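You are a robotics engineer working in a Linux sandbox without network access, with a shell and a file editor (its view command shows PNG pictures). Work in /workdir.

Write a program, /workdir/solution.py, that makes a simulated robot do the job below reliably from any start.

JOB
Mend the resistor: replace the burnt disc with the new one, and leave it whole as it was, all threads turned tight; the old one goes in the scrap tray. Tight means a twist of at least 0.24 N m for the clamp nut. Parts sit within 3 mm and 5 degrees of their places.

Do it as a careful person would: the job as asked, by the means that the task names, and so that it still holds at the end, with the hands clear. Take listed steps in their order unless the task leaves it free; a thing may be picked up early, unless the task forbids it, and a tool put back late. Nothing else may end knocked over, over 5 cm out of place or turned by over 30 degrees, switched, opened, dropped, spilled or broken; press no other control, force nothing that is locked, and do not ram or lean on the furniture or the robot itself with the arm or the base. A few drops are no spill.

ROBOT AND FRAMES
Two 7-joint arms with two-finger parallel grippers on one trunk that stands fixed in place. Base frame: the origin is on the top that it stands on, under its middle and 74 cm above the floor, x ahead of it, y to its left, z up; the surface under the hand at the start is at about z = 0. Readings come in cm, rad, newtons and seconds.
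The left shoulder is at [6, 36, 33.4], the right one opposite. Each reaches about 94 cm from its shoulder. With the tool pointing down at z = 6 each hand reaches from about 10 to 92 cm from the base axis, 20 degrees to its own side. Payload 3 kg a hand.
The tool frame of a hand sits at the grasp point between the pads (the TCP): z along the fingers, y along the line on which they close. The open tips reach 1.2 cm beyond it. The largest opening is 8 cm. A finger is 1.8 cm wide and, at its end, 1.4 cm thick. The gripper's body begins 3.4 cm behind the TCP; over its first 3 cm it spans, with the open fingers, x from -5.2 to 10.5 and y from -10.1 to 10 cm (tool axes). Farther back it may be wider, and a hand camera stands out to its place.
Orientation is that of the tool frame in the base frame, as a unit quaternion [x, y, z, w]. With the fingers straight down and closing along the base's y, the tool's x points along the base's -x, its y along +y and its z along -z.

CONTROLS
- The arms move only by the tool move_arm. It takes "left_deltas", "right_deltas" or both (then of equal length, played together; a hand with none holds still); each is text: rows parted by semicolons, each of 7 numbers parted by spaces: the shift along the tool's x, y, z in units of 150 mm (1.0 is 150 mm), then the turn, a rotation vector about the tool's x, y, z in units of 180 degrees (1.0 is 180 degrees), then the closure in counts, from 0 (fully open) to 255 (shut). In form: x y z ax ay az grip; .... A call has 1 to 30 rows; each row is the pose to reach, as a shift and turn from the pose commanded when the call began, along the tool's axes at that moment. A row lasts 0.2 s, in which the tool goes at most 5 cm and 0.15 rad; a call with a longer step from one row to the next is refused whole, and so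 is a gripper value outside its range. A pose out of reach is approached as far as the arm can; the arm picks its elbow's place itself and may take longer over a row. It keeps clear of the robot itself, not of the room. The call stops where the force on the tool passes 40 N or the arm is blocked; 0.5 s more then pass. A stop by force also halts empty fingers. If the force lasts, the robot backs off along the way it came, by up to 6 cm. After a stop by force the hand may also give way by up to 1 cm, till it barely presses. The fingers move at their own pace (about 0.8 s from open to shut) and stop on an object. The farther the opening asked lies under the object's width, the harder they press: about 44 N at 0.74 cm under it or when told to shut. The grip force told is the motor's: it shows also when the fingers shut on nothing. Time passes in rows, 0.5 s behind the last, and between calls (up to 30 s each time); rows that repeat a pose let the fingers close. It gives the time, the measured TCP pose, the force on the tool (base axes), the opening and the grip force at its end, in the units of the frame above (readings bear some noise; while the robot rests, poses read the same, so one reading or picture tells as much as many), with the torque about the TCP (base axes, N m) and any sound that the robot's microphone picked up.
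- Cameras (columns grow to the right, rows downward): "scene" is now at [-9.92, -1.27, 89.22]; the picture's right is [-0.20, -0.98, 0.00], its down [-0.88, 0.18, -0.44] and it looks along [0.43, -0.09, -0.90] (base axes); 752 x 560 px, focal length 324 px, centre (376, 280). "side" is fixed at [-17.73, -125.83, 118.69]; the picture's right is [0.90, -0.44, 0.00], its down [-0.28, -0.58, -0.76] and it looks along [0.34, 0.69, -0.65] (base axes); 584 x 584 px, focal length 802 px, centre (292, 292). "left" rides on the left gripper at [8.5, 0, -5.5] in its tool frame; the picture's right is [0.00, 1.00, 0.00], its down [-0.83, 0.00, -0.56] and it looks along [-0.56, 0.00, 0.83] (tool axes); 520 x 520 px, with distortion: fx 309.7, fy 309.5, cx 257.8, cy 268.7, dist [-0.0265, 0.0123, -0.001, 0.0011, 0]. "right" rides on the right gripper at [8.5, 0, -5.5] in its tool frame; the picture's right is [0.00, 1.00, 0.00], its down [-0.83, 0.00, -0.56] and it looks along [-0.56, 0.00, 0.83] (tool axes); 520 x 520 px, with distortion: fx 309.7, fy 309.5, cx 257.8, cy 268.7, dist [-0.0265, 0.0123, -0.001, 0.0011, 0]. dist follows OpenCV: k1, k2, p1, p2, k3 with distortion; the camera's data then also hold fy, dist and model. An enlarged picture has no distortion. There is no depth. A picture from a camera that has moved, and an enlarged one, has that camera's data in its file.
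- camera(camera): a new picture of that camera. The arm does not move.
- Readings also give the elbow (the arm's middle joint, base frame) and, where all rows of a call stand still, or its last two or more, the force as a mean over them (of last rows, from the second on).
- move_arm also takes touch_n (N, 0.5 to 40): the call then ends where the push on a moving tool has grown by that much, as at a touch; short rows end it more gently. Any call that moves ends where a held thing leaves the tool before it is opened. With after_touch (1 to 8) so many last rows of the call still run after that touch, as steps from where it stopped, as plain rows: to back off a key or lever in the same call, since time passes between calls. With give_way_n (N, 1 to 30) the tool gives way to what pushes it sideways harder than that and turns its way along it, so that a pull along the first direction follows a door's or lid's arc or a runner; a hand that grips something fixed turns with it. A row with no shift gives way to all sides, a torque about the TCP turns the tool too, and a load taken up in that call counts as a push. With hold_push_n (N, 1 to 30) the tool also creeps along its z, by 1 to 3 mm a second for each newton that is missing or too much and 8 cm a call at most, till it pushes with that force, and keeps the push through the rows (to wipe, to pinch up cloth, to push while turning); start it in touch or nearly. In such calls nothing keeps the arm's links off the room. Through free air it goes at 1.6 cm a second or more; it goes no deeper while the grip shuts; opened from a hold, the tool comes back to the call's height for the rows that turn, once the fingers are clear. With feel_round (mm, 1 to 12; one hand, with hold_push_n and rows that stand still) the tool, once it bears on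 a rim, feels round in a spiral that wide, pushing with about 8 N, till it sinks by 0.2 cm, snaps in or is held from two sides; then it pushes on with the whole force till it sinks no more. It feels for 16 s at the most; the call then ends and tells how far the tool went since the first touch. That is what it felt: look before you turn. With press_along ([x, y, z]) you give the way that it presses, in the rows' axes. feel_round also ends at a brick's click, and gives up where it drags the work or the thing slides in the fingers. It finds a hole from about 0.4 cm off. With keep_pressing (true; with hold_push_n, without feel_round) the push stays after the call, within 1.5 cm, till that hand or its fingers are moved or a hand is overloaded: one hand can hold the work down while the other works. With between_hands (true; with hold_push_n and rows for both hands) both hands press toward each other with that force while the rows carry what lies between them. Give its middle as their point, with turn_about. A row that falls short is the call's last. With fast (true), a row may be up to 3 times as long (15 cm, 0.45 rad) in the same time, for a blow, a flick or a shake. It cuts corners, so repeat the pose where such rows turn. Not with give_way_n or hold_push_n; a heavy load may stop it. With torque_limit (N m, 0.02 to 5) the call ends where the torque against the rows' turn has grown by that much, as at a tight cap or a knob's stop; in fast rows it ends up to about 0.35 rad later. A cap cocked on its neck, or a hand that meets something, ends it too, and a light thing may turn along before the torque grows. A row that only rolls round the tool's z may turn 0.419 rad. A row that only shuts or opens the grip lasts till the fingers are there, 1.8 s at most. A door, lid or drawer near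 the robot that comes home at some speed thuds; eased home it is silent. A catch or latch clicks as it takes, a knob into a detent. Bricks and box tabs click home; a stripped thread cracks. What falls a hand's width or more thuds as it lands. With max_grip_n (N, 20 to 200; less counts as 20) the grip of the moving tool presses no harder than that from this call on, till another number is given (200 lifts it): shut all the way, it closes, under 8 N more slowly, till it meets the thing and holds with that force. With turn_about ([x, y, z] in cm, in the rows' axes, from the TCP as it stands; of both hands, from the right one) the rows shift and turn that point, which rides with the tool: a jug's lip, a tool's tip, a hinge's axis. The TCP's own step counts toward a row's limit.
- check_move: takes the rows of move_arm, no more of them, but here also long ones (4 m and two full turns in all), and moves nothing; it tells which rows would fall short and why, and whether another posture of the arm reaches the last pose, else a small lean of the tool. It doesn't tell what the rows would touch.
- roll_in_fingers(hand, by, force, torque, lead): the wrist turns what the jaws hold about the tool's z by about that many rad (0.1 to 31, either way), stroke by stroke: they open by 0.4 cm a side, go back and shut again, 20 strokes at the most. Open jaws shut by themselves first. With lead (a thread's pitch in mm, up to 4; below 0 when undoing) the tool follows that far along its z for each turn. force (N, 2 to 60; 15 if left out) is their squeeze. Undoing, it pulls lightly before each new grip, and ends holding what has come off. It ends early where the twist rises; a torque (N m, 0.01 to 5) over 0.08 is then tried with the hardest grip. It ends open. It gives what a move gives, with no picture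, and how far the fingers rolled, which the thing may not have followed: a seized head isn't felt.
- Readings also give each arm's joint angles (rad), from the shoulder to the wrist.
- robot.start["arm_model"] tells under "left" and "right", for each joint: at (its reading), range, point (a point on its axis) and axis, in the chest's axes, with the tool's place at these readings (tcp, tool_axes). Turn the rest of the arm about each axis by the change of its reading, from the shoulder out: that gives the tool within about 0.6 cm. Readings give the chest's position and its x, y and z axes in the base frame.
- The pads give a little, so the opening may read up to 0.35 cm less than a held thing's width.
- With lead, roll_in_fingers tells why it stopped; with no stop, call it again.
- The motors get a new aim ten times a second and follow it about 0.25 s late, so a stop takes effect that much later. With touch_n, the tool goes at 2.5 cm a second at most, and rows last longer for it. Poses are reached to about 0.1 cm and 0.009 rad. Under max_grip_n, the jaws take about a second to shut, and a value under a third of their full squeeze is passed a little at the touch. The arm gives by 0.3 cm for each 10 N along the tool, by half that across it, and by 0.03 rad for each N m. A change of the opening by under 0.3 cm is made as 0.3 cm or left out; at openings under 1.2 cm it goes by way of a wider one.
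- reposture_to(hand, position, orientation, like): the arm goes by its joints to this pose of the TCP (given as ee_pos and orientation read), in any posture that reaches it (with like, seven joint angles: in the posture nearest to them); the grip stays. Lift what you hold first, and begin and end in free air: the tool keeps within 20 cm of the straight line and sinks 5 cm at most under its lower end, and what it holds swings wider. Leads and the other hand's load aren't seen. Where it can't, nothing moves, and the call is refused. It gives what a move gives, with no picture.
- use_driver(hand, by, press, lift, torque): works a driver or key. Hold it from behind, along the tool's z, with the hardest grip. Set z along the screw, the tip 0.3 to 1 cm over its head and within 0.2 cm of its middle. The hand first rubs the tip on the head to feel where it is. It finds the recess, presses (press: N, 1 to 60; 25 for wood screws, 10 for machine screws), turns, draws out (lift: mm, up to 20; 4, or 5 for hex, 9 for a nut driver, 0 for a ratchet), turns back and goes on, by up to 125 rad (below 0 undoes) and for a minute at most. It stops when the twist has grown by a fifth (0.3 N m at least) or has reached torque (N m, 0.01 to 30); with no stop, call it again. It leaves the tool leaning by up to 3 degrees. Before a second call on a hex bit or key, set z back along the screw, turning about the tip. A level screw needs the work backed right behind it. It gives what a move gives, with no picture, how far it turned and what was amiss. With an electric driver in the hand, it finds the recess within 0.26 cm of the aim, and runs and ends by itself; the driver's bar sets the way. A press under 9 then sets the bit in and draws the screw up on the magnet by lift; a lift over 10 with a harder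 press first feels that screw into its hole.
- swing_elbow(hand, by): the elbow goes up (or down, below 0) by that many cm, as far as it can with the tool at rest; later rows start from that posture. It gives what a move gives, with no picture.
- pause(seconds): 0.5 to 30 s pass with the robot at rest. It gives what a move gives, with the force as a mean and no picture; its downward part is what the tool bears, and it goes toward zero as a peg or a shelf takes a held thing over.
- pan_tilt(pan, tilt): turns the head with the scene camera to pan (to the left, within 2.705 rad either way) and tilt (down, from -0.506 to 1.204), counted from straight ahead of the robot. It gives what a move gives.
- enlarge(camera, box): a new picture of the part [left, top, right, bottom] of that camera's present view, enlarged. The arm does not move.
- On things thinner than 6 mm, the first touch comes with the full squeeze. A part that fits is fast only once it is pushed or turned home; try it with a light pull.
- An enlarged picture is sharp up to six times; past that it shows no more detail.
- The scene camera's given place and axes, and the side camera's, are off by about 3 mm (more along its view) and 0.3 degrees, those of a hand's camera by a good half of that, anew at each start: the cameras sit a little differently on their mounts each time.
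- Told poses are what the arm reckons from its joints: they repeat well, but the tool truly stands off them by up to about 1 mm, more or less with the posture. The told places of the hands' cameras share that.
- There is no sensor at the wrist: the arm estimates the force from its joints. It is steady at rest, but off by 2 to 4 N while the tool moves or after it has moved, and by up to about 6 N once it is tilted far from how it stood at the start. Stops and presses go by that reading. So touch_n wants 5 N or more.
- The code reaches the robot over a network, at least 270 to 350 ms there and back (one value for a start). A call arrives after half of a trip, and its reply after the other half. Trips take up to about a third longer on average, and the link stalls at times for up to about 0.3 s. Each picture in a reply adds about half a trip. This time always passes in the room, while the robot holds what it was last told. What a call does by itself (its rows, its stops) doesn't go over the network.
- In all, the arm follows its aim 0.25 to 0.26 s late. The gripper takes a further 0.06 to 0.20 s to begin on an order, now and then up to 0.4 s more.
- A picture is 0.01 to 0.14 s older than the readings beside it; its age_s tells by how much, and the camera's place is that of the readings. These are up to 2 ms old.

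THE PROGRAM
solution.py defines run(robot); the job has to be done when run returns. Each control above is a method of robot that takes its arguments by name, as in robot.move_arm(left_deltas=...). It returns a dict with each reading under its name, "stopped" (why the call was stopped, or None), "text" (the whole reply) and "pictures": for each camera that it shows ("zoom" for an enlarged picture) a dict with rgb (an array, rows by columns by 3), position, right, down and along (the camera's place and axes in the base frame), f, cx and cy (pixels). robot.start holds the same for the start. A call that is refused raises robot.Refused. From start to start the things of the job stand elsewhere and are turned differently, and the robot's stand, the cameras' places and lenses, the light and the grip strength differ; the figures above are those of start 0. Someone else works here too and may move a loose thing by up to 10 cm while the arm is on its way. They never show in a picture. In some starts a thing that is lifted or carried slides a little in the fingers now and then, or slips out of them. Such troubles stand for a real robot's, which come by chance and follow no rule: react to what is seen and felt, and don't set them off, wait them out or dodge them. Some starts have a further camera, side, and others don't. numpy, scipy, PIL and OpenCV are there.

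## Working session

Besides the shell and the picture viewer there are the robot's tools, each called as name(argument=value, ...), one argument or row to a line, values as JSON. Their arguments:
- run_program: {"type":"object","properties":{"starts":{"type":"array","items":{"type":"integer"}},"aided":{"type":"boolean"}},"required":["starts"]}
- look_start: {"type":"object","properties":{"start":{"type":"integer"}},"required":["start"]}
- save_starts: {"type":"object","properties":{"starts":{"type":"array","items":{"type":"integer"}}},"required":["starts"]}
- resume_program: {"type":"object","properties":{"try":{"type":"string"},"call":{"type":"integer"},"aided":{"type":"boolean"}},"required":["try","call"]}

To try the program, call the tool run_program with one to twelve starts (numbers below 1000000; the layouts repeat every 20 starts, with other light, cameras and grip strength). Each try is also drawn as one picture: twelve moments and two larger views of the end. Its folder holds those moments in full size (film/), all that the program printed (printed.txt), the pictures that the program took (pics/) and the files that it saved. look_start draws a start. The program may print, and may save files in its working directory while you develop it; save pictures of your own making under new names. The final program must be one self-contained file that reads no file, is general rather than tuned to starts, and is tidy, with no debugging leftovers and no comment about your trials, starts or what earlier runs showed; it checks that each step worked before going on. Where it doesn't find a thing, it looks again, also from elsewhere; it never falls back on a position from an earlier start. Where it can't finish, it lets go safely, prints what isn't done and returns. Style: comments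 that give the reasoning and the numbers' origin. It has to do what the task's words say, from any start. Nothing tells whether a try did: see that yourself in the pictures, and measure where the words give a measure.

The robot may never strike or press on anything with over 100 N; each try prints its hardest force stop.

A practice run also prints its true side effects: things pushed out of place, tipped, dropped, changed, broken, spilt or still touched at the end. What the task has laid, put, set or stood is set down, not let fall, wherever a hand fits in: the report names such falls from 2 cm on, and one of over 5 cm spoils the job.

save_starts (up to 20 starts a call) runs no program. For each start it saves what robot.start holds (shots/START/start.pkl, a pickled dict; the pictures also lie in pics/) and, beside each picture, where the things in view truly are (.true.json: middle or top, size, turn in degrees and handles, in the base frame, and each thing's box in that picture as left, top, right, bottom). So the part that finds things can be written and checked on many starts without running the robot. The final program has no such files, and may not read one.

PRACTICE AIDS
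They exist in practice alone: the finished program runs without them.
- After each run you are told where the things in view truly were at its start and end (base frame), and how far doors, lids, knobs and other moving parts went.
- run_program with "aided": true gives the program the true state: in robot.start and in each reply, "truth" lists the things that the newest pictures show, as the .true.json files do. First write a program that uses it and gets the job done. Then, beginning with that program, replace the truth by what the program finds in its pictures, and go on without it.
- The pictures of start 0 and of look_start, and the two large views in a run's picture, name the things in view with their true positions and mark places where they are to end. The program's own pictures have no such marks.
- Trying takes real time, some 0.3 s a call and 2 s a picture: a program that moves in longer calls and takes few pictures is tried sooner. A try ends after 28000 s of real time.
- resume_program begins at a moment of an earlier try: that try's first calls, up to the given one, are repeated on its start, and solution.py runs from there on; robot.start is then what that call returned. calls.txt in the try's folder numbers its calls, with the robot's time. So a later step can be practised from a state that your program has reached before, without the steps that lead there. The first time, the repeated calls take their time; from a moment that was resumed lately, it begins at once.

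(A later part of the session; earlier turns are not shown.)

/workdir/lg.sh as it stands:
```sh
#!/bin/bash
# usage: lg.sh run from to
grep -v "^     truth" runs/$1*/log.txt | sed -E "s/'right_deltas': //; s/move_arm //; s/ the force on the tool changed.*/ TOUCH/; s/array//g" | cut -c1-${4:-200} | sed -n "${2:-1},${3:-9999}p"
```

run_program(
  starts=[4],
)

```text
start 4: the program ran to its end; ended at 13 s after 18 calls; force stops 0; side effects: none; picture: runs/019_start4/film.png
truly, at the start (base frame, cm): blue disc middle [31.0, -0.5, 6.1], turned -90.0 degrees; cooling fin middle [31.0, -0.5, 7.9], turned -90.0 degrees; new disc middle [26.2, 24.8, 1.5], turned -33.0 degrees; cooling fin middle [31.0, -0.5, 11.5], turned -90.0 degrees; blue disc middle [31.0, -0.5, 13.3], turned -90.0 degrees; brass pressure plate middle [31.0, -0.5, 15.0], turned -90.0 degrees; clamp nut middle [31.0, -0.5, 16.5], turned -90.0 degrees; burnt disc middle [31.0, -0.5, 9.7], turned -90.0 degrees; pulse scrap top [33.0, -29.5, 0.4], turned -90.0 degrees; leaflet middle [55.8, 1.8, 13.3], turned -86.0 degrees; scrap tray middle [33.0, -29.5, 1.5], turned -90.0 degrees
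truly, at the end (base frame, cm): blue disc middle [31.0, -0.5, 6.1], turned -90.0 degrees; cooling fin middle [31.0, -0.5, 7.9], turned -90.0 degrees; new disc middle [26.2, 24.8, 1.5], turned -33.0 degrees; cooling fin middle [31.0, -0.5, 11.5], turned -90.0 degrees; blue disc middle [31.0, -0.5, 13.3], turned -90.0 degrees; brass pressure plate middle [31.0, -0.5, 15.0], turned -90.0 degrees; clamp nut middle [31.0, -0.5, 16.5], turned -90.0 degrees; burnt disc middle [31.0, -0.5, 9.7], turned -90.0 degrees; pulse scrap top [33.0, -29.5, 0.4], turned -90.0 degrees; resistor foot middle [31.0, -0.5, 8.5], turned -90.0 degrees; leaflet middle [55.8, 1.8, 13.3], turned -86.0 degrees; spares dish middle [26.2, 24.8, 0.8], turned -123.0 degrees; scrap tray middle [33.0, -29.5, 1.5], turned -90.0 degrees
 at its end (1 is at the shoulder); short by 1.1 cm and 0.576 rad; another posture of the arm reaches the last pose)'} right hand would fall short: row 2, 3, 5, 6 (row 2: joint 7 at its end (1 is at the shoulder); short by 1.1 cm and 0.576 rad; another posture of the arm reaches the last pose)
too far turn 0.22s {'stopped': None, 'every row is in reach': ''} every row is in reach
too far 0.39s {'stopped': None, 'right hand would fall short': 'row 1, 2 (row 1: the arm is stretched; short by 74.6 cm and 0.436 rad; no clear posture reaches the last pose from here)'} right hand would fall short: row 1, 2 (row 1: the arm is stretched; short by 74.6 cm and 0.436 rad; no clear posture reaches the last pose from here)
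tray -60 0.22s {'stopped': None, 'every row is in reach': ''} every row is in reach
tray -30 0.20s {'stopped': None, 'every row is in reach': ''} every row is in reach
tray 0 0.22s {'stopped': None, 'every row is in reach': ''} every row is in reach
tray 30 0.21s {'stopped': None, 'every row is in reach': ''} every row is in reach
tray 60 0.20s {'stopped': None, 'every row is in reach': ''} every row is in reach
tray 90 0.22s {'stopped': None, 'every row is in reach': ''} every row is in reach
tray 120 0.37s {'stopped': None, 'right hand would fall short': "row 2, 3, 4 (row 2: the arm would meet the robot's body; short by 1.1 cm and 0.087 rad; no clear posture reaches the last pose from here; it does with the tool turned by [0.105, -0.192, 0.122] rad about the base axes)"} right hand would fall short: row 2, 3, 4 (row 2: the arm would meet the robot's body; short by 1.1 cm and 0.087 rad; no clear posture reaches the last pose from here; it does with the tool turned by [0.105, -0.192, 0.122] rad about the base axes)
tray 150 0.40s {'stopped': None, 'right hand would fall short': "row 2, 3, 4 (row 2: the arm would meet the robot's body; short by 3.9 cm and 0.367 rad; another posture of the arm reaches the last pose)"} right hand would fall short: row 2, 3, 4 (row 2: the arm would meet the robot's body; short by 3.9 cm and 0.367 rad; another posture of the arm reaches the last pose)
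tray 180 0.67s {'stopped': None, 'right hand would fall short': "row 2, 3, 4 (row 2: the arm would meet the robot's body; short by 5.2 cm and 1.676 rad; another posture of the arm reaches the last pose)"} right hand would fall short: row 2, 3, 4 (row 2: the arm would meet the robot's body; short by 5.2 cm and 1.676 rad; another posture of the arm reaches the last pose)
12.7
```

```bash
cd /workdir && cat runs/019_start4/printed.txt | cut -c1-420 | head -6; cat runs/019_start4/calls.txt
```

```text
bad spot 0.66s {'stopped': None, 'right hand would fall short': 'row 1, 3 (row 1: the arm would meet the other arm; short by 0.5 cm and 0.017 rad; another posture of the arm reaches the last pose)'} right hand would fall short: row 1, 3 (row 1: the arm would meet the other arm; short by 0.5 cm and 0.017 rad; another posture of the arm reaches the last pose)
bad spot, stand off 0.45s {'stopped': None, 'right hand would fall short': 'row 4 (row 4: the arm would meet the other arm; short by 1.0 cm and 0.0 rad; another posture of the arm reaches the last pose)'} right hand would fall short: row 4 (row 4: the arm would meet the other arm; short by 1.0 cm and 0.0 rad; another posture of the arm reaches the last pose)
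good spot 0.22s {'stopped': None, 'every row is in reach': ''} every row is in reach
far turn 0.78s {'stopped': None, 'right hand would fall short': 'row 2, 3, 5, 6 (row 2: joint 7 at its end (1 is at the shoulder); short by 1.1 cm and 0.576 rad; another posture of the arm reaches the last pose)'} right hand would fall short: row 2, 3, 5, 6 (row 2: joint 7 at its end (1 is at the shoulder); short by 1.1 cm and 0.576 rad; another posture of the arm reaches the last pose)
too far turn 0.22s {'stopped': None, 'every row is in reach': ''} every row is in reach
too far 0.39s {'stopped': None, 'right hand would fall short': 'row 1, 2 (row 1: the arm is stretched; short by 74.6 cm and 0.436 rad; no clear posture reaches the last pose from here)'} right hand would fall short: row 1, 2 (row 1: the arm is stretched; short by 74.6 cm and 0.436 rad; no clear posture reaches the last pose from here)
1 3.0 s move_arm
2 6.1 s move_arm
3 6.4 s check_move
4 6.8 s check_move
5 7.2 s check_move
6 7.5 s check_move
7 7.8 s check_move
8 8.2 s check_move
9 8.5 s check_move
10 8.9 s check_move
11 9.2 s check_move
12 9.6 s check_move
13 9.9 s check_move
14 10.3 s check_move
15 10.6 s check_move
16 10.9 s check_move
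17 11.3 s check_move
18 12.7 s pause
```

```bash
cd /workdir; grep -n "PRINT" runs/018_start[0356]/log.txt | cut -c1-220; ./lg.sh 018_start5 | grep -n "#17[5-9] \|#18[0-9] \|#19[0-9] \|#20[0-9] " | head -3
```

```text
runs/018_start0/log.txt:517:PRINT Setback: the pressure plate is not where it was.
runs/018_start0/log.txt:761:PRINT The resistor is mended, and the burnt disc is in the scrap tray.
runs/018_start0/log.txt:762:PRINT end
runs/018_start3/log.txt:733:PRINT The resistor is mended, and the burnt disc is in the scrap tray.
runs/018_start3/log.txt:734:PRINT end
runs/018_start5/log.txt:270:PRINT Setback: the part slipped out of the fingers.
runs/018_start5/log.txt:603:PRINT Setback: the pressure plate is not yet on the rod.
runs/018_start5/log.txt:826:PRINT Setback: the nut did not come tight.
runs/018_start5/log.txt:906:PRINT Setback: the nut did not come tight.
runs/018_start5/log.txt:972:PRINT Setback: the arm fell short of a pose.
runs/018_start5/log.txt:1052:PRINT Setback: the nut did not come tight.
runs/018_start5/log.txt:1132:PRINT Setback: the nut did not come tight.
runs/018_start5/log.txt:1196:PRINT Setback: the arm was stopped (stopped in row 9 (right hand): the force on the tool passed its limit at 47 N (the readings are from after the stop); the commanded pose is now the measure
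runs/018_start5/log.txt:1276:PRINT Setback: the nut did not come tight.
runs/018_start5/log.txt:1356:PRINT Setback: the nut did not come tight.
runs/018_start5/log.txt:1364:PRINT Stopped: a step failed 8 times. Not done: the nut may not be tight.
runs/018_start5/log.txt:1365:PRINT end
runs/018_start6/log.txt:727:PRINT Setback: the nut did not come tight.
runs/018_start6/log.txt:807:PRINT Setback: the nut did not come tight.
runs/018_start6/log.txt:901:PRINT The resistor is mended, and the burnt disc is in the scrap tray.
runs/018_start6/log.txt:902:PRINT end
384:  #175 360.8 {'1 rows'} p[31.09, 17.51, 8.47] F[0.1, -1.1, 0.7] Tz -0.03 w5.41 j[ 0.79  0.54  0.34  2.05 -0.3   0.6   1.7 ]  
385:  #176 364.4 {'2 rows', 'touch_n': 6.0} p[31.06, 17.57, 1.36] F[0.9, -0.3, 0.8] Tz -0.09 w5.41 j[ 0.85  0.7   0.27  2.   -0.36  0.49  1.74]  
386:  #177 366.3 {'1 rows'} p[31.0, 17.54, 1.38] F[1.0, -0.4, 0.4] Tz -0.13 w3.8 j[ 0.85  0.7   0.26  2.   -0.37  0.48  1.75]  
```

```bash
cd /workdir && awk '/#174 /,/#212 /' runs/018_start5/log.txt | sed -E "s/'right_deltas': //; s/move_arm //; s/ the force on the tool changed.*/ TOUCH/; s/array//g; s/ j\[[^]]*\]//" | awk '/^     truth/{n=split($0,a,";"); for(i=1;i<=n;i++) if (a[i] ~ /plate/) print "        T" a[i]; next} {print}' | cut -c1-170
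```

```text
  #174 enlarge {'camera': 'right', 'box': [169, 173, 345, 350]}
        T brass pressure plate [31.1, 17.5, 0.6] 15.0 t0
     fits [([31.044, 17.553, 0.06], np.float64(0.99)), ([31.029, 17.558, 0.088], np.float64(0.99))]
   -> mat [31.04 17.55  0.  ]
close_on(pressure plate, Pose(point=([31.04, 17.55,  1.45]), yaw=np.float64(-21.151063341797723), lean=0.0))
  #175 360.8 {'1 rows'} p[31.09, 17.51, 8.47] F[0.1, -1.1, 0.7] Tz -0.03 w5.41  
        T brass pressure plate [31.1, 17.5, 0.6] 15.0 t0
  #176 364.4 {'2 rows', 'touch_n': 6.0} p[31.06, 17.57, 1.36] F[0.9, -0.3, 0.8] Tz -0.09 w5.41  
        T brass pressure plate [31.1, 17.5, 0.6] 15.0 t0
  #177 366.3 {'1 rows'} p[31.0, 17.54, 1.38] F[1.0, -0.4, 0.4] Tz -0.13 w3.8  
        T brass pressure plate [31.1, 17.5, 0.6] 15.0 t0
mount(pressure plate)
pose_at_rod(pressure plate, 14.4)
   pose_at_rod -> Pose(point=([31.03, -0.46, 15.85]), yaw=np.float64(-21.151063341797723), lean=0.0)
  #178 369.5 {'11 rows'} p[32.97, -1.24, 22.52] F[-0.1, 0.8, -0.9] Tz -0.06 w3.76  
        T brass pressure plate [33.0, -1.3, 21.2] 15.0 t0
measure_rod()
  #179 enlarge {'camera': 'right', 'box': [159, 115, 356, 312]}
        T brass pressure plate [33.0, -1.2, 21.2] 15.0 t0
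     fits [([31.023, -0.473, 0.0], np.float64(0.94)), ([30.387, -0.442, 0.0], np.float64(0.33))]
     refine [31.014, -0.448, -0.0] [0.0, 0.0, 1.0] 0.86
   rod [31.014, -0.448, 0.0]
measure_grip(pressure plate)
  #180 enlarge {'camera': 'right', 'box': [156, 278, 360, 482]}
        T brass pressure plate [33.0, -1.2, 21.2] 15.0 t0
     fits [([33.054, -1.216, 20.607], np.float64(0.92)), ([33.047, -1.213, 20.614], np.float64(0.92))]
     refine [33.021, -1.204, 20.63] [0.006, -0.002, 1.0] 0.91
park(pressure plate)
free_spot(pressure plate)
   free_spot -> Pose(point=([31.01, 17.55,  1.45]), yaw=np.float64(-21.129649324550705), lean=0.0)
  #181 376.4 {'10 rows'} p[32.96, 16.83, 8.38] F[-0.5, -0.6, 0.1] Tz -0.03 w3.76  
        T brass pressure plate [33.0, 16.8, 7.0] 15.0 t0
  #182 enlarge {'camera': 'right', 'box': [164, 127, 349, 312]}
        T brass pressure plate [33.0, 16.8, 7.0] 15.0 t0
set_down(pressure plate, Pose(point=([31.01, 17.55,  1.45]), yaw=np.float64(-21.129649324550705), lean=0.0))
  #183 378.2 {'2 rows'} p[30.96, 17.54, 4.98] F[0.5, -0.2, -1.5] Tz -0.23 w3.76  
        T brass pressure plate [31.0, 17.5, 3.6] 15.0 t0
  #184 380.2 {'1 rows', 'touch_n': 6.0} p[31.02, 17.57, 2.21] F[-0.2, -1.6, 0.1] Tz -0.06 w3.76  
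        T brass pressure plate [31.1, 17.5, 0.9] 15.0 t0
  #185 381.8 {'6 rows', 'touch_n': 6.0} p[31.04, 17.6, 1.91] F[-0.5, -0.3, 0.3] Tz -0.05 w3.76 stopped in row 4 (right hand): TOUCH
        T brass pressure plate [31.1, 17.6, 0.6] 15.0 t0
  #186 383.0 {'1 rows'} p[31.05, 17.6, 1.91] F[-0.5, -0.3, 0.6] Tz -0.04 w5.35  
        T brass pressure plate [31.1, 17.6, 0.6] 15.0 t0
  #187 384.2 {'2 rows'} p[30.89, 17.49, 8.45] F[0.2, -1.0, 0.7] Tz -0.19 w5.35  
        T brass pressure plate [31.1, 17.6, 0.6] 15.0 t0
locate(pressure plate)
  #188 enlarge {'camera': 'right', 'box': [172, 175, 348, 351]}
        T brass pressure plate [31.1, 17.6, 0.6] 15.0 t0
     fits [([31.106, 17.59, 0.081], np.float64(0.99)), ([31.085, 17.597, 0.119], np.float64(0.99))]
   -> mat [31.11 17.59  0.  ]
PRINT Setback: the pressure plate is not yet on the rod.
free_the_hand()
  #189 386.1 {'1 rows'} p[30.92, 17.52, 8.43] F[0.0, -0.9, 1.2] Tz -0.17 w6.86  
        T brass pressure plate [31.1, 17.6, 0.6] 15.0 t0
survey()
  #190 391.3 {'22 rows'} p[36.03, -53.99, 44.09] F[-0.3, -0.3, -0.5] Tz -0.09 w6.86  
        T brass pressure plate [31.1, 17.6, 0.6] 15.0 t0
  #191 enlarge {'camera': 'scene', 'box': [170, 134, 556, 421]}
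        T brass pressure plate [31.1, 17.6, 0.6] 15.0 t0
    Solid(centre=([30.5, -0.2,  0. ]), yaw=np.float64(1.0), size=(10.0, 13.0, 1.0), radius=0.0, hollow=False) Solid(centre=([ 32.5, -28.3,   0. ]), yaw=np.float64(-89.0),
#191 t=391
bring(pressure plate, rod)
pick_up(pressure plate, 0.0)
  #192 398.4 {'22 rows'} p[31.32, 17.56, 8.28] F[0.0, -0.4, 0.0] Tz -0.12 w5.35  
        T brass pressure plate [31.1, 17.6, 0.6] 15.0 t0
locate(pressure plate)
  #193 enlarge {'camera': 'right', 'box': [168, 169, 348, 349]}
        T brass pressure plate [31.1, 17.6, 0.6] 15.0 t0
     fits [([31.053, 17.589, 0.154], np.float64(1.0)), ([31.063, 17.588, 0.135], np.float64(1.0))]
   -> mat [31.05 17.59  0.  ]
close_on(pressure plate, Pose(point=([31.05, 17.59,  1.45]), yaw=np.float64(-6.129649324550705), lean=0.0))
  #194 399.9 {'1 rows'} p[31.07, 17.54, 8.28] F[1.0, -0.5, -0.9] Tz -0.1 w5.35  
        T brass pressure plate [31.1, 17.6, 0.6] 15.0 t0
  #195 403.6 {'2 rows', 'touch_n': 6.0} p[31.0, 17.65, 1.44] F[-0.4, 0.6, -0.9] Tz -0.08 w5.35  
        T brass pressure plate [31.1, 17.6, 0.6] 15.0 t0
  #196 405.0 {'1 rows'} p[31.05, 17.64, 1.44] F[-0.3, 1.0, -0.8] Tz -0.08 w3.93  
        T brass pressure plate [31.1, 17.6, 0.6] 15.0 t0
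mount(pressure plate)
pose_at_rod(pressure plate, 14.4)
   pose_at_rod -> Pose(point=([31.01, -0.45, 15.85]), yaw=np.float64(-6.129649324550705), lean=0.0)
  #197 408.1 {'11 rows'} p[33.09, -0.72, 22.48] F[-0.7, -0.1, -1.5] Tz -0.05 w3.93  
        T brass pressure plate [33.1, -0.7, 21.7] 15.0 t0
measure_rod()
  #198 enlarge {'camera': 'right', 'box': [159, 115, 357, 313]}
        T brass pressure plate [33.0, -0.7, 21.6] 15.0 t0
     fits [([31.017, -0.481, -0.003], np.float64(0.94)), ([30.386, -0.44, -0.001], np.float64(0.31))]
     refine [31.002, -0.459, -0.0] [0.0, 0.0, 1.0] 0.9
   rod [31.002, -0.459, 0.0]
measure_grip(pressure plate)
  #199 enlarge {'camera': 'right', 'box': [156, 278, 360, 482]}
        T brass pressure plate [33.0, -0.7, 21.6] 15.0 t0
     fits [([33.041, -0.697, 21.065], np.float64(0.99)), ([33.028, -0.696, 21.077], np.float64(0.99))]
     refine [33.006, -0.693, 21.082] [0.01, -0.001, 1.0] 0.98
   measure_grip -> (([0.05, 0.02, 1.42]), np.float64(0.23525594795340843))
  #200 410.3 {'1 rows'} p[31.01, -0.5, 20.97] F[0.1, 0.5, -0.6] Tz -0.11 w3.93  
        T brass pressure plate [31.0, -0.5, 20.1] 15.0 t0
  #201 411.3 {'1 rows'} p[31.01, -0.47, 18.87] F[-0.9, 0.4, -1.0] Tz -0.04 w3.93  
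        T brass pressure plate [31.0, -0.5, 18.1] 15.0 t1
  #202 412.3 {'1 rows'} p[31.11, -0.48, 18.98] F[-1.0, -0.5, -0.9] Tz -0.06 w3.93  
        T brass pressure plate [31.2, -0.5, 18.2] 15.0 t0
  #203 413.3 {'1 rows'} p[31.1, -0.48, 18.94] F[-1.0, -0.1, -0.7] Tz -0.03 w3.93  
        T brass pressure plate [31.1, -0.5, 18.1] 15.0 t0
  #204 414.4 {'1 rows'} p[31.04, -0.46, 18.88] F[-0.5, -0.1, -1.7] Tz -0.04 w3.93  
        T brass pressure plate [31.1, -0.5, 18.1] 15.0 t0
  #205 416.4 {'1 rows', 'touch_n': 8.0} p[31.03, -0.45, 15.83] F[-1.0, -0.2, -0.7] Tz -0.02 w3.93  
        T brass pressure plate [31.1, -0.5, 15.0] 15.0 t0
  #206 417.8 {'1 rows'} p[31.03, -0.45, 15.84] F[-0.6, 0.2, 0.1] Tz -0.02 w5.45  
        T brass pressure plate [31.1, -0.5, 15.0] 15.0 t0
  #207 419.0 {'2 rows'} p[31.04, -0.48, 22.45] F[0.0, 1.0, -1.9] Tz -0.13 w5.45  
        T brass pressure plate [31.1, -0.5, 15.0] 15.0 t0
measure_rod()
  #208 enlarge {'camera': 'right', 'box': [160, 164, 356, 360]}
        T brass pressure plate [31.1, -0.5, 15.0] 15.0 t0
     fits [([31.034, -0.493, 0.005], np.float64(0.78)), ([31.531, -0.403, 0.001], np.float64(0.39))]
     refine [31.015, -0.467, 0.0] [0.0, 0.0, 1.0] 0.77
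   rod [31.015, -0.467, 0.0]
#208 t=419
bring(clamp nut, rod)
pick_up(clamp nut, 0.0)
  #209 422.4 {'9 rows'} p[22.06, 11.47, 8.58] F[-0.4, -0.5, 0.4] Tz -0.08 w4.75  
        T brass pressure plate [31.1, -0.5, 15.0] 15.0 t0
locate(clamp nut)
  #210 enlarge {'camera': 'right', 'box': [175, 179, 341, 345]}
        T brass pressure plate [31.1, -0.5, 15.0] 15.0 t0
     fits [([22.026, 11.442, 0.006], np.float64(0.95)), ([21.925, 11.428, 0.171], np.float64(0.93))]
   -> mat [22.03 11.44  0.  ]
close_on(clamp nut, Pose(point=([22.03, 11.44,  1.65]), yaw=np.float64(8.854565708859091), lean=0.0))
  #211 423.9 {'1 rows'} p[22.01, 11.47, 8.58] F[-0.6, -0.2, 1.2] Tz -0.16 w4.75  
        T brass pressure plate [31.1, -0.5, 15.0] 15.0 t0
  #212 427.5 {'2 rows', 'touch_n': 6.0} p[22.08, 11.38, 1.74] F[-1.0, 0.2, 0.4] Tz 0.0 w4.75  
```

```bash
cd /workdir && awk '/#158 /,/#182 /' runs/018_start0/log.txt | sed -E "s/'right_deltas': //; s/move_arm //; s/ the force on the tool changed.*/ TOUCH/; s/array//g; s/ j\[[^]]*\]//" | awk '/^     truth/{n=split($0,a,";"); for(i=1;i<=n;i++) if (a[i] ~ /plate/) print "        T" a[i]; next} {print}' | cut -c1-170; grep -n "free_spot" runs/018_start0/log.txt
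```

```text
  #158 339.4 {'1 rows'} p[30.94, -5.56, 19.65] F[-1.5, 2.2, -1.0] Tz 0.14 w4.24  
        T brass pressure plate [34.1, 15.5, 0.6] -90.0 t0
  #159 340.4 {'1 rows'} p[31.01, -5.52, 19.68] F[-1.0, 2.4, -1.4] Tz 0.05 w4.24  
        T brass pressure plate [34.1, 15.5, 0.6] -90.0 t0
  #160 343.8 {'2 rows', 'touch_n': 8.0} p[31.02, -5.5, 14.42] F[0.5, 1.3, -0.9] Tz 0.17 w4.24 stopped in row 2 (right hand): TOUCH
        T brass pressure plate [34.1, 15.5, 0.6] -90.0 t0
  #161 345.1 {'1 rows'} p[31.02, -5.51, 14.41] F[0.3, 1.5, -0.5] Tz 0.17 w5.84  
        T brass pressure plate [34.1, 15.5, 0.6] -90.0 t0
  #162 346.4 {'2 rows'} p[30.98, -5.58, 22.48] F[-0.1, 1.5, -0.1] Tz 0.01 w5.84  
        T brass pressure plate [34.1, 15.5, 0.6] -90.0 t0
measure_rod()
  #163 enlarge {'camera': 'right', 'box': [164, 157, 349, 341]}
        T brass pressure plate [34.1, 15.5, 0.6] -90.0 t0
     fits [([31.031, -5.556, -0.005], np.float64(0.76)), ([30.141, -6.192, -0.0], np.float64(0.29))]
     refine [30.978, -5.557, -0.0] [0.0, 0.0, 1.0] 0.86
   rod [30.978, -5.557, 0.0]
#163 t=346
bring(pressure plate, rod)
pick_up(pressure plate, 0.0)
  #164 350.1 {'10 rows'} p[34.04, 15.41, 8.4] F[0.4, 2.6, -0.5] Tz 0.04 w5.44  
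        T brass pressure plate [32.7, 15.1, 0.6] -90.0 t0
locate(pressure plate)
  #165 enlarge {'camera': 'right', 'box': [170, 174, 347, 351]}
        T brass pressure plate [26.6, 13.2, 0.6] -90.0 t0
     fits [([35.87, 16.643, 0.0], np.float64(0.0)), ([36.47, 16.943, 0.0], np.float64(0.0))]
PRINT Setback: the pressure plate is not where it was.
free_the_hand()
  #166 351.9 {'1 rows'} p[34.0, 15.41, 8.3] F[-0.8, 2.0, -0.2] Tz 0.09 w6.84  
        T brass pressure plate [25.3, 12.8, 0.6] -90.0 t0
survey()
  #167 357.2 {'22 rows'} p[35.87, -53.99, 44.16] F[-0.4, 1.4, -0.5] Tz 0.04 w6.84  
        T brass pressure plate [25.3, 12.8, 0.6] -90.0 t0
  #168 enlarge {'camera': 'scene', 'box': [131, 123, 552, 437]}
        T brass pressure plate [25.3, 12.8, 0.6] -90.0 t0
    Solid(centre=([31.5, -5.3,  0. ]), yaw=np.float64(0.0), size=(10.0, 13.0, 1.0), radius=0.0, hollow=False) Solid(centre=([ 33.7, -33.3,   0. ]), yaw=np.float64(90.0), 
#168 t=357
bring(pressure plate, rod)
search(pressure plate)
  #169 360.5 {'3 rows'} p[35.97, -54.01, 44.03] F[-1.2, 1.6, -1.0] Tz 0.01 w6.84  
        T brass pressure plate [25.3, 12.8, 0.6] -90.0 t0
  #170 enlarge {'camera': 'scene', 'box': [220, 239, 363, 345]}
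        T brass pressure plate [25.3, 12.8, 0.6] -90.0 t0
     fits [([25.317, 13.082, 0.605], np.float64(0.96)), ([25.398, 13.116, 0.403], np.float64(0.96))]
   -> mat [25.32 13.08  0.61]
pick_up(pressure plate, 0.0)
  #171 366.3 {'20 rows'} p[25.4, 13.18, 9.13] F[-0.2, 2.0, 1.2] Tz 0.2 w5.44  
        T brass pressure plate [25.3, 12.8, 0.6] -90.0 t0
locate(pressure plate)
  #172 enlarge {'camera': 'right', 'box': [171, 168, 342, 339]}
        T brass pressure plate [25.3, 12.8, 0.6] -90.0 t0
     fits [([25.24, 12.731, 0.076], np.float64(0.99)), ([25.214, 12.73, 0.127], np.float64(0.99))]
   -> mat [25.24 12.73  0.  ]
close_on(pressure plate, Pose(point=([25.24, 12.73,  1.45]), yaw=np.float64(4.631342283025219), lean=0.0))
  #173 367.9 {'1 rows'} p[25.25, 12.76, 9.15] F[-0.9, 1.8, -0.4] Tz 0.15 w5.44  
        T brass pressure plate [25.3, 12.8, 0.6] -90.0 t0
  #174 371.8 {'2 rows', 'touch_n': 6.0} p[25.29, 12.71, 1.35] F[-0.3, 1.2, -1.0] Tz 0.04 w5.44  
        T brass pressure plate [25.3, 12.8, 0.6] -90.0 t0
  #175 373.6 {'1 rows'} p[25.24, 12.6, 1.35] F[0.5, 0.8, -0.9] Tz 0.08 w3.92  
        T brass pressure plate [25.3, 12.6, 0.6] -90.0 t0
mount(pressure plate)
pose_at_rod(pressure plate, 14.4)
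   pose_at_rod -> Pose(point=([30.98, -5.56, 15.85]), yaw=np.float64(4.631342283025219), lean=0.0)
  #176 376.8 {'11 rows'} p[32.83, -5.31, 22.65] F[-0.6, 1.3, -1.7] Tz 0.15 w3.92  
        T brass pressure plate [32.8, -5.3, 21.9] -90.0 t0
measure_rod()
  #177 enlarge {'camera': 'right', 'box': [159, 119, 354, 314]}
        T brass pressure plate [32.8, -5.3, 21.9] -90.0 t0
     fits [([31.031, -5.572, 0.006], np.float64(0.85)), ([30.332, -5.552, -0.0], np.float64(0.32))]
     refine [30.991, -5.55, -0.0] [0.0, 0.0, 1.0] 0.89
   rod [30.991, -5.55, 0.0]
measure_grip(pressure plate)
  #178 enlarge {'camera': 'right', 'box': [156, 277, 360, 482]}
        T brass pressure plate [32.8, -5.3, 21.9] -90.0 t0
     fits [([32.875, -5.332, 21.318], np.float64(0.99)), ([32.861, -5.332, 21.329], np.float64(0.99))]
     refine [32.857, -5.334, 21.327] [0.004, 0.0, 1.0] 0.99
   measure_grip -> (([-0.05, -0.02,  1.33]), np.float64(0.12303562832332354))
  #179 379.1 {'1 rows'} p[30.96, -5.55, 20.89] F[-2.2, 0.3, -1.4] Tz 0.13 w3.92  
        T brass pressure plate [31.0, -5.5, 20.2] -90.0 t0
  #180 380.2 {'1 rows'} p[30.98, -5.53, 18.82] F[-0.8, 1.4, -1.9] Tz 0.32 w3.92  
        T brass pressure plate [31.0, -5.5, 18.1] -90.0 t0
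  #181 382.4 {'1 rows', 'touch_n': 8.0} p[30.91, -5.5, 15.74] F[-1.5, 1.3, 1.1] Tz 0.0 w3.92  
        T brass pressure plate [31.0, -5.5, 15.0] -90.0 t0
  #182 383.8 {'1 rows'} p[30.91, -5.5, 15.74] F[-1.3, 1.6, 1.1] Tz -0.02 w5.42  
118:free_spot(clamp nut)
119:   free_spot -> Pose(point=array([43.  , 12.43,  1.65]), yaw=np.float64(184.5940521496085), lean=0.0)
165:free_spot(pressure plate)
166:   free_spot -> Pose(point=array([33.95, 15.44,  1.45]), yaw=np.float64(184.66221532071705), lean=0.0)
222:free_spot(top disc)
223:   free_spot -> Pose(point=array([24.95, 18.48,  2.15]), yaw=np.float64(184.6959835383239), lean=0.0)
269:free_spot(upper fin)
270:   free_spot -> Pose(point=array([18.97,  3.49,  1.65]), yaw=np.float64(64.68304557937105), lean=37.0)
```

```bash
cd /workdir && cat /tmp/rf.py; python3 /tmp/rf.py 018_start0 018_start3 018_start5 018_start6 | cut -c1-330 | head -80
```

```text
import sys,re,glob
for run in sys.argv[1:]:
    L=open(glob.glob(f'/workdir/runs/{run}/log.txt')[0]).read().split('\n')
    print('==',run); n=0
    for i,l in enumerate(L):
        if 'roll_in_fingers' in l or ('torque_limit' in l and ('stopped' in l or 'roll_in' in ''.join(L[i:i+8]))):
            t=L[i+1] if L[i+1].startswith('     truth') else ''
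            g=lambda name:(re.search(name+r' (\[[^]]*\] \S+)',t) or [0,''])[1]
            l=re.sub(r' j\[[^]]*\]','',l).replace("'hand': 'right', ","").replace("'force': 20, 'lead': 1.25","").replace('6.283185307179586','2pi').replace('roll_in_fingers','')
            print(l[:230],'| nut',g('clamp nut'),'| low',g('blue disc'))
            n+=1
            if n>17: break
== 018_start0
  #230 499.2 move_arm {'right_deltas': '8 rows', 'torque_limit': 0.45} p[30.93, -5.68, 17.31] F[-4.2, -4.8, 2.2] Tz 0.11 w3.18   | nut [31.0, -5.5, 16.6] 2.0 | low [31.0, -5.5, 6.2] -92.0
  #233 529.7  {'by': 2pi, } p[30.9, -5.68, 17.17] F[-0.1, 1.1, -0.8] Tz 0.09 w5.18 it turns too hard, or the strokes slip, at about 0.49 N m ['fingers rolled: 3.072', 'strokes: 4'] | nut [30.9, -5.7, 16.5] -150.0 | low [30.9, -5.6, 6.1] -92.0
  #236 555.7  {'by': 2pi, } p[30.92, -5.63, 17.25] F[-0.4, 1.3, -1.7] Tz 0.07 w5.16 it turns too hard, or the strokes slip, at about 0.60 N m ['fingers rolled: 1.03', 'strokes: 3'] | nut [30.9, -5.7, 16.5] -156.0 | low [30.9, -5.6, 6.1] -93.0
  #239 590.0  {'by': 2pi, } p[30.85, -5.71, 17.19] F[0.5, 0.1, -1.0] Tz 0.05 w5.08 it turns too hard, or the strokes slip, at about 0.84 N m ['fingers rolled: 1.693', 'strokes: 4'] | nut [30.9, -5.7, 16.5] -165.0 | low [30.9, -5.7, 6.1] -94.0
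  #242 613.5  {'by': 2pi, } p[30.99, -5.52, 17.17] F[0.6, 1.6, 0.5] Tz 0.06 w4.98 it turns too hard, or the strokes slip, at about 0.78 N m ['fingers rolled: 0.035', 'strokes: 3'] | nut [30.8, -5.7, 16.5] -165.0 | low [30.8, -5.7, 6.1] -94.0
  #245 636.6  {'by': 2pi, } p[30.91, -5.55, 17.24] F[-0.5, 0.5, -0.6] Tz 0.04 w4.96 it turns too hard, or the strokes slip, at about 0.69 N m ['fingers rolled: 0.14', 'strokes: 3'] | nut [30.8, -5.7, 16.5] -162.0 | low [30.8, -5.7, 6.1] -94.0
  #248 659.4  {'by': 2pi, } p[30.91, -5.59, 17.2] F[0.5, 0.8, 1.0] Tz 0.04 w4.98 it turns too hard, or the strokes slip, at about 0.75 N m ['fingers rolled: 0.035', 'strokes: 3'] | nut [30.8, -5.7, 16.5] -163.0 | low [30.8, -5.7, 6.1] -94.0
  #251 682.2  {'by': 2pi, } p[30.92, -5.55, 17.2] F[0.1, 2.2, 0.2] Tz 0.22 w4.98 it turns too hard, or the strokes slip, at about 0.78 N m ['fingers rolled: 0.017', 'strokes: 3'] | nut [30.8, -5.7, 16.5] -164.0 | low [30.8, -5.7, 6.1] -94.0
  #254 700.0  {'by': 0.75, , 'torque': 0.4} p[31.01, -5.7, 17.18] F[0.6, 0.6, -0.6] Tz 0.05 w4.96 the twist at the wrist rose to the torque asked for ['fingers rolled: 0.559', 'strokes: 2'] | nut [30.7, -5.7, 16.5] -165.0 | low [30.7, -5.7, 6.1] -95.0
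== 018_start3
  #222 466.3 move_arm {'right_deltas': '9 rows', 'torque_limit': 0.45} p[30.7, -5.47, 17.32] F[-0.4, 0.7, 0.0] Tz -0.1 w3.25   | nut [30.7, -5.4, 16.6] 174.0 | low [30.8, -5.4, 6.1] -85.0
  #225 494.8  {'by': 2pi, } p[30.7, -5.48, 17.24] F[-1.4, 0.6, 0.9] Tz 0.08 w5.08 it turns too hard, or the strokes slip, at about 0.62 N m ['fingers rolled: 2.67', 'strokes: 4'] | nut [30.7, -5.4, 16.5] 30.0 | low [30.8, -5.4, 6.1] -85.0
  #228 519.4  {'by': 2pi, } p[30.74, -5.49, 17.2] F[-0.1, 1.8, -0.2] Tz 0.04 w5.19 it turns too hard, or the strokes slip, at about 0.42 N m ['fingers rolled: 0.454', 'strokes: 3'] | nut [30.7, -5.4, 16.5] 27.0 | low [30.8, -5.4, 6.1] -85.0
  #231 543.7  {'by': 2pi, } p[30.74, -5.47, 17.26] F[0.3, -0.8, -0.7] Tz 0.1 w5.08 it turns too hard, or the strokes slip, at about 0.50 N m ['fingers rolled: 0.663', 'strokes: 3'] | nut [30.7, -5.5, 16.5] 18.0 | low [30.7, -5.4, 6.1] -85.0
  #234 566.9  {'by': 2pi, } p[30.69, -5.47, 17.23] F[-0.5, -0.7, -1.1] Tz 0.12 w5.0 it turns too hard, or the strokes slip, at about 0.69 N m ['fingers rolled: 0.209', 'strokes: 3'] | nut [30.7, -5.5, 16.5] 5.0 | low [30.7, -5.5, 6.1] -86.0
  #237 589.6  {'by': 2pi, } p[30.73, -5.45, 17.15] F[-1.2, 0.0, -0.2] Tz 0.0 w5.13 it turns too hard, or the strokes slip, at about 0.56 N m ['fingers rolled: 0.367', 'strokes: 3'] | nut [30.6, -5.5, 16.5] 2.0 | low [30.6, -5.5, 6.1] -88.0
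  #240 612.8  {'by': 2pi, } p[30.68, -5.46, 17.18] F[-1.1, 0.0, 0.5] Tz -0.02 w5.19 it turns too hard, or the strokes slip, at about 0.50 N m ['fingers rolled: 0.489', 'strokes: 3'] | nut [30.5, -5.5, 16.5] -11.0 | low [30.5, -5.5, 6.1] -99.0
  #243 635.2  {'by': 2pi, } p[30.54, -5.34, 17.22] F[-0.8, -0.2, -0.7] Tz -0.01 w5.08 it turns too hard, or the strokes slip, at about 0.62 N m ['fingers rolled: 0.035', 'strokes: 3'] | nut [30.5, -5.5, 16.5] -11.0 | low [30.5, -5.6, 6.1] -100.0
  #246 649.9  {'by': 0.75, , 'torque': 0.4} p[30.59, -5.4, 17.23] F[-1.0, 1.3, -0.2] Tz 0.03 w5.12 the twist at the wrist rose to the torque asked for ['fingers rolled: 0.017', 'strokes: 2'] | nut [30.4, -5.6, 16.5] -10.0 | low [30.5, -5.6, 6.1] -99.0
== 018_start5
  #251 524.0 move_arm {'right_deltas': '8 rows', 'torque_limit': 0.45} p[30.99, -0.55, 17.31] F[-1.3, -4.6, 1.6] Tz -0.03 w3.2   | nut [31.0, -0.5, 16.6] 44.0 | low [31.0, -0.5, 6.1] -90.0
  #254 553.6  {'by': 2pi, } p[30.9, -0.49, 17.19] F[0.4, -0.4, 0.9] Tz -0.07 w5.18 it turns too hard, or the strokes slip, at about 0.70 N m ['fingers rolled: 3.037', 'strokes: 4'] | nut [31.0, -0.5, 16.5] -108.0 | low [31.0, -0.5, 6.1] -90.0
  #257 577.5  {'by': 2pi, } p[30.97, -0.5, 17.23] F[0.2, 0.4, -0.1] Tz -0.06 w5.12 it turns too hard, or the strokes slip, at about 0.61 N m ['fingers rolled: 0.541', 'strokes: 3'] | nut [31.0, -0.5, 16.5] -109.0 | low [31.0, -0.5, 6.1] -90.0
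  #260 601.4  {'by': 2pi, } p[30.99, -0.42, 17.2] F[-0.6, -1.0, 0.0] Tz -0.08 w5.12 it turns too hard, or the strokes slip, at about 0.81 N m ['fingers rolled: 0.506', 'strokes: 3'] | nut [30.9, -0.5, 16.5] -110.0 | low [30.9, -0.5, 6.1] -92.0
  #263 639.5  {'by': 2pi, } p[30.85, -0.51, 17.12] F[-0.3, 0.2, -0.3] Tz 0.01 w5.12  ['fingers rolled: 6.283', 'strokes: 5'] | nut [30.8, -0.6, 16.5] 69.0 | low [30.8, -0.7, 6.1] 112.0
  #266 665.4  {'by': 2pi, } p[30.81, -0.28, 17.14] F[-1.0, -0.1, -0.1] Tz 0.03 w5.15 it turns too hard, or the strokes slip, at about 0.58 N m ['fingers rolled: 0.663', 'strokes: 3'] | nut [30.5, -0.7, 16.5] 62.0 | low [30.5, -0.7, 6.1] 106.0
  #269 684.8  {'by': 2pi, } p[30.51, -0.74, 17.35] F[-0.7, 0.0, 0.9] Tz -0.16 w5.08 it turns too hard, or the strokes slip, at about 0.45 N m ['fingers rolled: 1.623', 'strokes: 3'] | nut [29.3, -1.0, 16.5] 48.0 | low [29.3, -1.0, 6.1] 91.0
  #272 708.6  {'by': 2pi, } p[30.28, -0.11, 17.16] F[-0.8, -1.1, -0.1] Tz -0.08 w4.98 it turns too hard, or the strokes slip, at about 0.48 N m ['fingers rolled: 0.262', 'strokes: 3'] | nut [29.4, -0.9, 16.5] 46.0 | low [29.4, -0.9, 6.1] 88.0
  #275 726.4  {'by': 0.75, , 'torque': 0.4} p[31.2, -0.03, 17.54] F[-0.4, 0.0, -1.0] Tz -0.16 w4.85 it turns too hard, or the strokes slip, at about 0.34 N m ['fingers rolled: 0.401', 'strokes: 2'] | nut [29.4, -0.9, 16.5] 41.0 | low [29.4, -0.9, 6.1] 83.0
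  #288 776.7  {'by': 2pi, } p[29.41, -0.83, 17.23] F[0.7, 0.2, -0.4] Tz -0.09 w5.18 it turns too hard, or the strokes slip, at about 0.45 N m ['fingers rolled: 1.012', 'strokes: 3'] | nut [29.3, -0.9, 16.5] 32.0 | low [29.2, -0.9, 6.1] 76.0
  #291 820.3  {'by': 2pi, } p[29.08, -0.78, 17.1] F[-0.5, 0.2, -0.2] Tz -0.12 w5.12 it turns too hard, or the strokes slip, at about 0.67 N m ['fingers rolled: 2.286', 'strokes: 6'] | nut [28.9, -0.9, 16.5] -24.0 | low [28.9, -0.9, 6.1] 24.0
  #294 844.0  {'by': 2pi, } p[29.0, -0.56, 17.16] F[-0.3, -1.0, 0.1] Tz -0.2 w5.18 it turns too hard, or the strokes slip, at about 0.48 N m ['fingers rolled: 0.279', 'strokes: 3'] | nut [28.7, -0.9, 16.5] -28.0 | low [28.7, -0.8, 6.1] 20.0
  #297 867.5  {'by': 2pi, } p[29.02, -0.68, 17.2] F[-0.5, 0.2, 0.7] Tz -0.26 w5.12 it turns too hard, or the strokes slip, at about 0.47 N m ['fingers rolled: 0.611', 'strokes: 3'] | nut [28.3, -1.0, 16.5] -39.0 | low [28.3, -0.9, 6.1] 9.0
  #300 891.1  {'by': 2pi, } p[28.68, -0.32, 17.05] F[-0.3, -0.3, 0.2] Tz -0.14 w5.08 it turns too hard, or the strokes slip, at about 0.49 N m ['fingers rolled: 0.314', 'strokes: 3'] | nut [28.0, -1.1, 16.5] -49.0 | low [28.0, -1.1, 6.1] -1.0
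  #303 914.0  {'by': 2pi, } p[28.54, -0.32, 17.09] F[-1.1, -0.1, 0.3] Tz -0.11 w4.98 it turns too hard, or the strokes slip, at about 0.57 N m ['fingers rolled: 0.157', 'strokes: 3'] | nut [27.9, -1.2, 16.5] -51.0 | low [27.9, -1.2, 6.1] -3.0
  #306 939.1  {'by': 2pi, } p[29.07, -0.37, 17.35] F[0.7, -0.1, -0.9] Tz -0.24 w4.95 it turns too hard, or the strokes slip, at about 0.28 N m ['fingers rolled: 0.82', 'strokes: 3'] | nut [27.9, -1.7, 16.5] -62.0 | low [27.9, -1.7, 6.1] -14.0
  #309 955.4  {'by': 0.75, , 'torque': 0.4} p[29.52, -0.07, 17.57] F[-0.6, 0.7, 0.6] Tz -0.26 w4.46 it turns too hard, or the strokes slip, at about 0.38 N m ['fingers rolled: 0.436', 'strokes: 2'] | nut [27.4, -0.8, 16.5] -54.0 | low [27.4, -0.8, 6.1] -6.0
  #322 1004.8  {'by': 2pi, } p[27.48, -0.79, 17.17] F[-0.2, 0.2, 0.6] Tz -0.18 w5.08 it turns too hard, or the strokes slip, at about 0.79 N m ['fingers rolled: 0.14', 'strokes: 3'] | nut [27.4, -0.8, 16.5] -56.0 | low [27.4, -0.8, 6.1] -9.0
== 018_start6
  #226 485.6 move_arm {'right_deltas': '8 rows', 'torque_limit': 0.45} p[30.98, 4.43, 17.32] F[-0.4, -3.1, 2.5] Tz -0.16 w3.18   | nut [31.0, 4.5, 16.6] -100.0 | low [31.0, 4.5, 6.1] -89.0
  #229 522.6  {'by': 2pi, } p[30.95, 4.51, 17.29] F[-0.6, 0.5, -0.1] Tz -0.28 w5.18 it turns too hard, or the strokes slip, at about 0.73 N m ['fingers rolled: 2.985', 'strokes: 5'] | nut [31.0, 4.5, 16.5] 93.0 | low [31.0, 4.5, 6.1] -89.0
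  #232 546.5  {'by': 2pi, } p[31.0, 4.56, 17.21] F[-0.4, 0.6, 1.2] Tz -0.09 w4.98 it turns too hard, or the strokes slip, at about 0.55 N m ['fingers rolled: 0.384', 'strokes: 3'] | nut [31.0, 4.5, 16.5] 91.0 | low [31.0, 4.5, 6.1] -89.0
  #235 569.4  {'by': 2pi, } p[31.0, 4.57, 17.23] F[-0.7, -0.3, 0.2] Tz -0.02 w5.09 it turns too hard, or the strokes slip, at about 0.61 N m ['fingers rolled: 0.192', 'strokes: 3'] | nut [31.0, 4.5, 16.5] 88.0 | low [31.0, 4.5, 6.1] -90.0
  #238 592.2  {'by': 2pi, } p[30.97, 4.54, 17.21] F[-0.2, -0.2, 0.0] Tz 0.02 w5.09 it turns too hard, or the strokes slip, at about 0.56 N m ['fingers rolled: 0.297', 'strokes: 3'] | nut [30.9, 4.5, 16.5] 80.0 | low [31.0, 4.5, 6.1] -92.0
  #241 645.6  {'by': 2pi, } p[30.79, 4.41, 16.96] F[-1.6, 1.9, 1.1] Tz -0.24 w5.18 it turns too hard, or the strokes slip, at about 0.52 N m ['fingers rolled: 5.271', 'strokes: 7'] | nut [30.7, 4.5, 16.5] -94.0 | low [30.7, 4.5, 6.1] 105.0
  #244 669.6  {'by': 2pi, } p[30.78, 4.55, 17.21] F[-0.1, 0.6, 0.8] Tz -0.19 w5.09 it turns too hard, or the strokes slip, at about 0.50 N m ['fingers rolled: 0.262', 'strokes: 3'] | nut [30.7, 4.5, 16.5] -97.0 | low [30.7, 4.4, 6.1] 102.0
  #247 693.9  {'by': 2pi, } p[30.71, 4.54, 17.21] F[-1.2, -0.6, -0.2] Tz -0.03 w5.19 it turns too hard, or the strokes slip, at about 0.63 N m ['fingers rolled: 0.454', 'strokes: 3'] | nut [30.6, 4.4, 16.5] -108.0 | low [30.5, 4.4, 6.1] 92.0
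  #250 712.3  {'by': 0.75, , 'torque': 0.4} p[30.66, 4.67, 17.22] F[-0.2, 0.3, 0.9] Tz -0.06 w5.09  ['fingers rolled: 0.75', 'strokes: 2'] | nut [30.5, 4.4, 16.5] -110.0 | low [30.4, 4.4, 6.1] 90.0
  #263 765.3  {'by': 2pi, } p[30.42, 4.36, 17.18] F[-1.7, -0.4, 0.7] Tz 0.05 w5.09 it turns too hard, or the strokes slip, at about 0.36 N m ['fingers rolled: 0.873', 'strokes: 3'] | nut [30.5, 4.3, 16.5] -124.0 | low [30.4, 4.3, 6.1] 77.0
  #266 788.1  {'by': 2pi, } p[30.43, 4.34, 17.24] F[-0.6, -0.2, 1.3] Tz -0.02 w4.99 it turns too hard, or the strokes slip, at about 0.52 N m ['fingers rolled: 0.192', 'strokes: 3'] | nut [30.4, 4.3, 16.5] -127.0 | low [30.4, 4.3, 6.1] 73.0
  #269 811.3  {'by': 2pi, } p[30.45, 4.36, 17.18] F[-1.1, -0.3, -0.2] Tz -0.19 w5.09 it turns too hard, or the strokes slip, at about 0.56 N m ['fingers rolled: 0.262', 'strokes: 3'] | nut [30.3, 4.2, 16.5] -133.0 | low [30.3, 4.2, 6.1] 67.0
  #272 834.9  {'by': 2pi, } p[30.45, 4.41, 17.2] F[0.5, -0.2, 0.5] Tz -0.15 w5.19 it turns too hard, or the strokes slip, at about 0.53 N m ['fingers rolled: 0.367', 'strokes: 3'] | nut [30.3, 4.2, 16.5] -137.0 | low [30.3, 4.3, 6.1] 64.0
  #275 860.8  {'by': 2pi, } p[30.22, 4.34, 17.21] F[0.3, -0.2, 1.4] Tz 0.05 w5.2 it turns too hard, or the strokes slip, at about 0.45 N m ['fingers rolled: 1.152', 'strokes: 3'] | nut [30.2, 4.3, 16.5] -138.0 | low [30.1, 4.3, 6.1] 62.0
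  #278 902.0  {'by': 2pi, } p[30.22, 4.44, 17.21] F[0.1, -0.3, 0.7] Tz -0.16 w5.18 it turns too hard, or the strokes slip, at about 0.50 N m ['fingers rolled: 1.309', 'strokes: 6'] | nut [29.7, 4.4, 16.5] 179.0 | low [29.7, 4.5, 6.1] 14.0
  #281 925.0  {'by': 2pi, } p[29.85, 4.74, 17.09] F[-1.1, 0.3, 0.8] Tz -0.12 w5.09 it turns too hard, or the strokes slip, at about 0.85 N m ['fingers rolled: 0.035', 'strokes: 3'] | nut [29.7, 4.4, 16.5] 177.0 | low [29.7, 4.5, 6.1] 11.0
  #284 943.0  {'by': 0.75, , 'torque': 0.4} p[29.99, 4.73, 17.16] F[-0.1, 0.0, 0.9] Tz -0.07 w5.12  ['fingers rolled: 0.75', 'strokes: 2'] | nut [29.7, 4.4, 16.5] 175.0 | low [29.7, 4.4, 6.1] 10.0
  #297 993.1  {'by': 2pi, } p[29.72, 4.44, 17.22] F[-1.0, 0.5, 1.2] Tz -0.24 w5.0 it turns too hard, or the strokes slip, at about 0.58 N m ['fingers rolled: 0.157', 'strokes: 3'] | nut [29.7, 4.4, 16.5] 175.0 | low [29.7, 4.4, 6.1] 9.0
```

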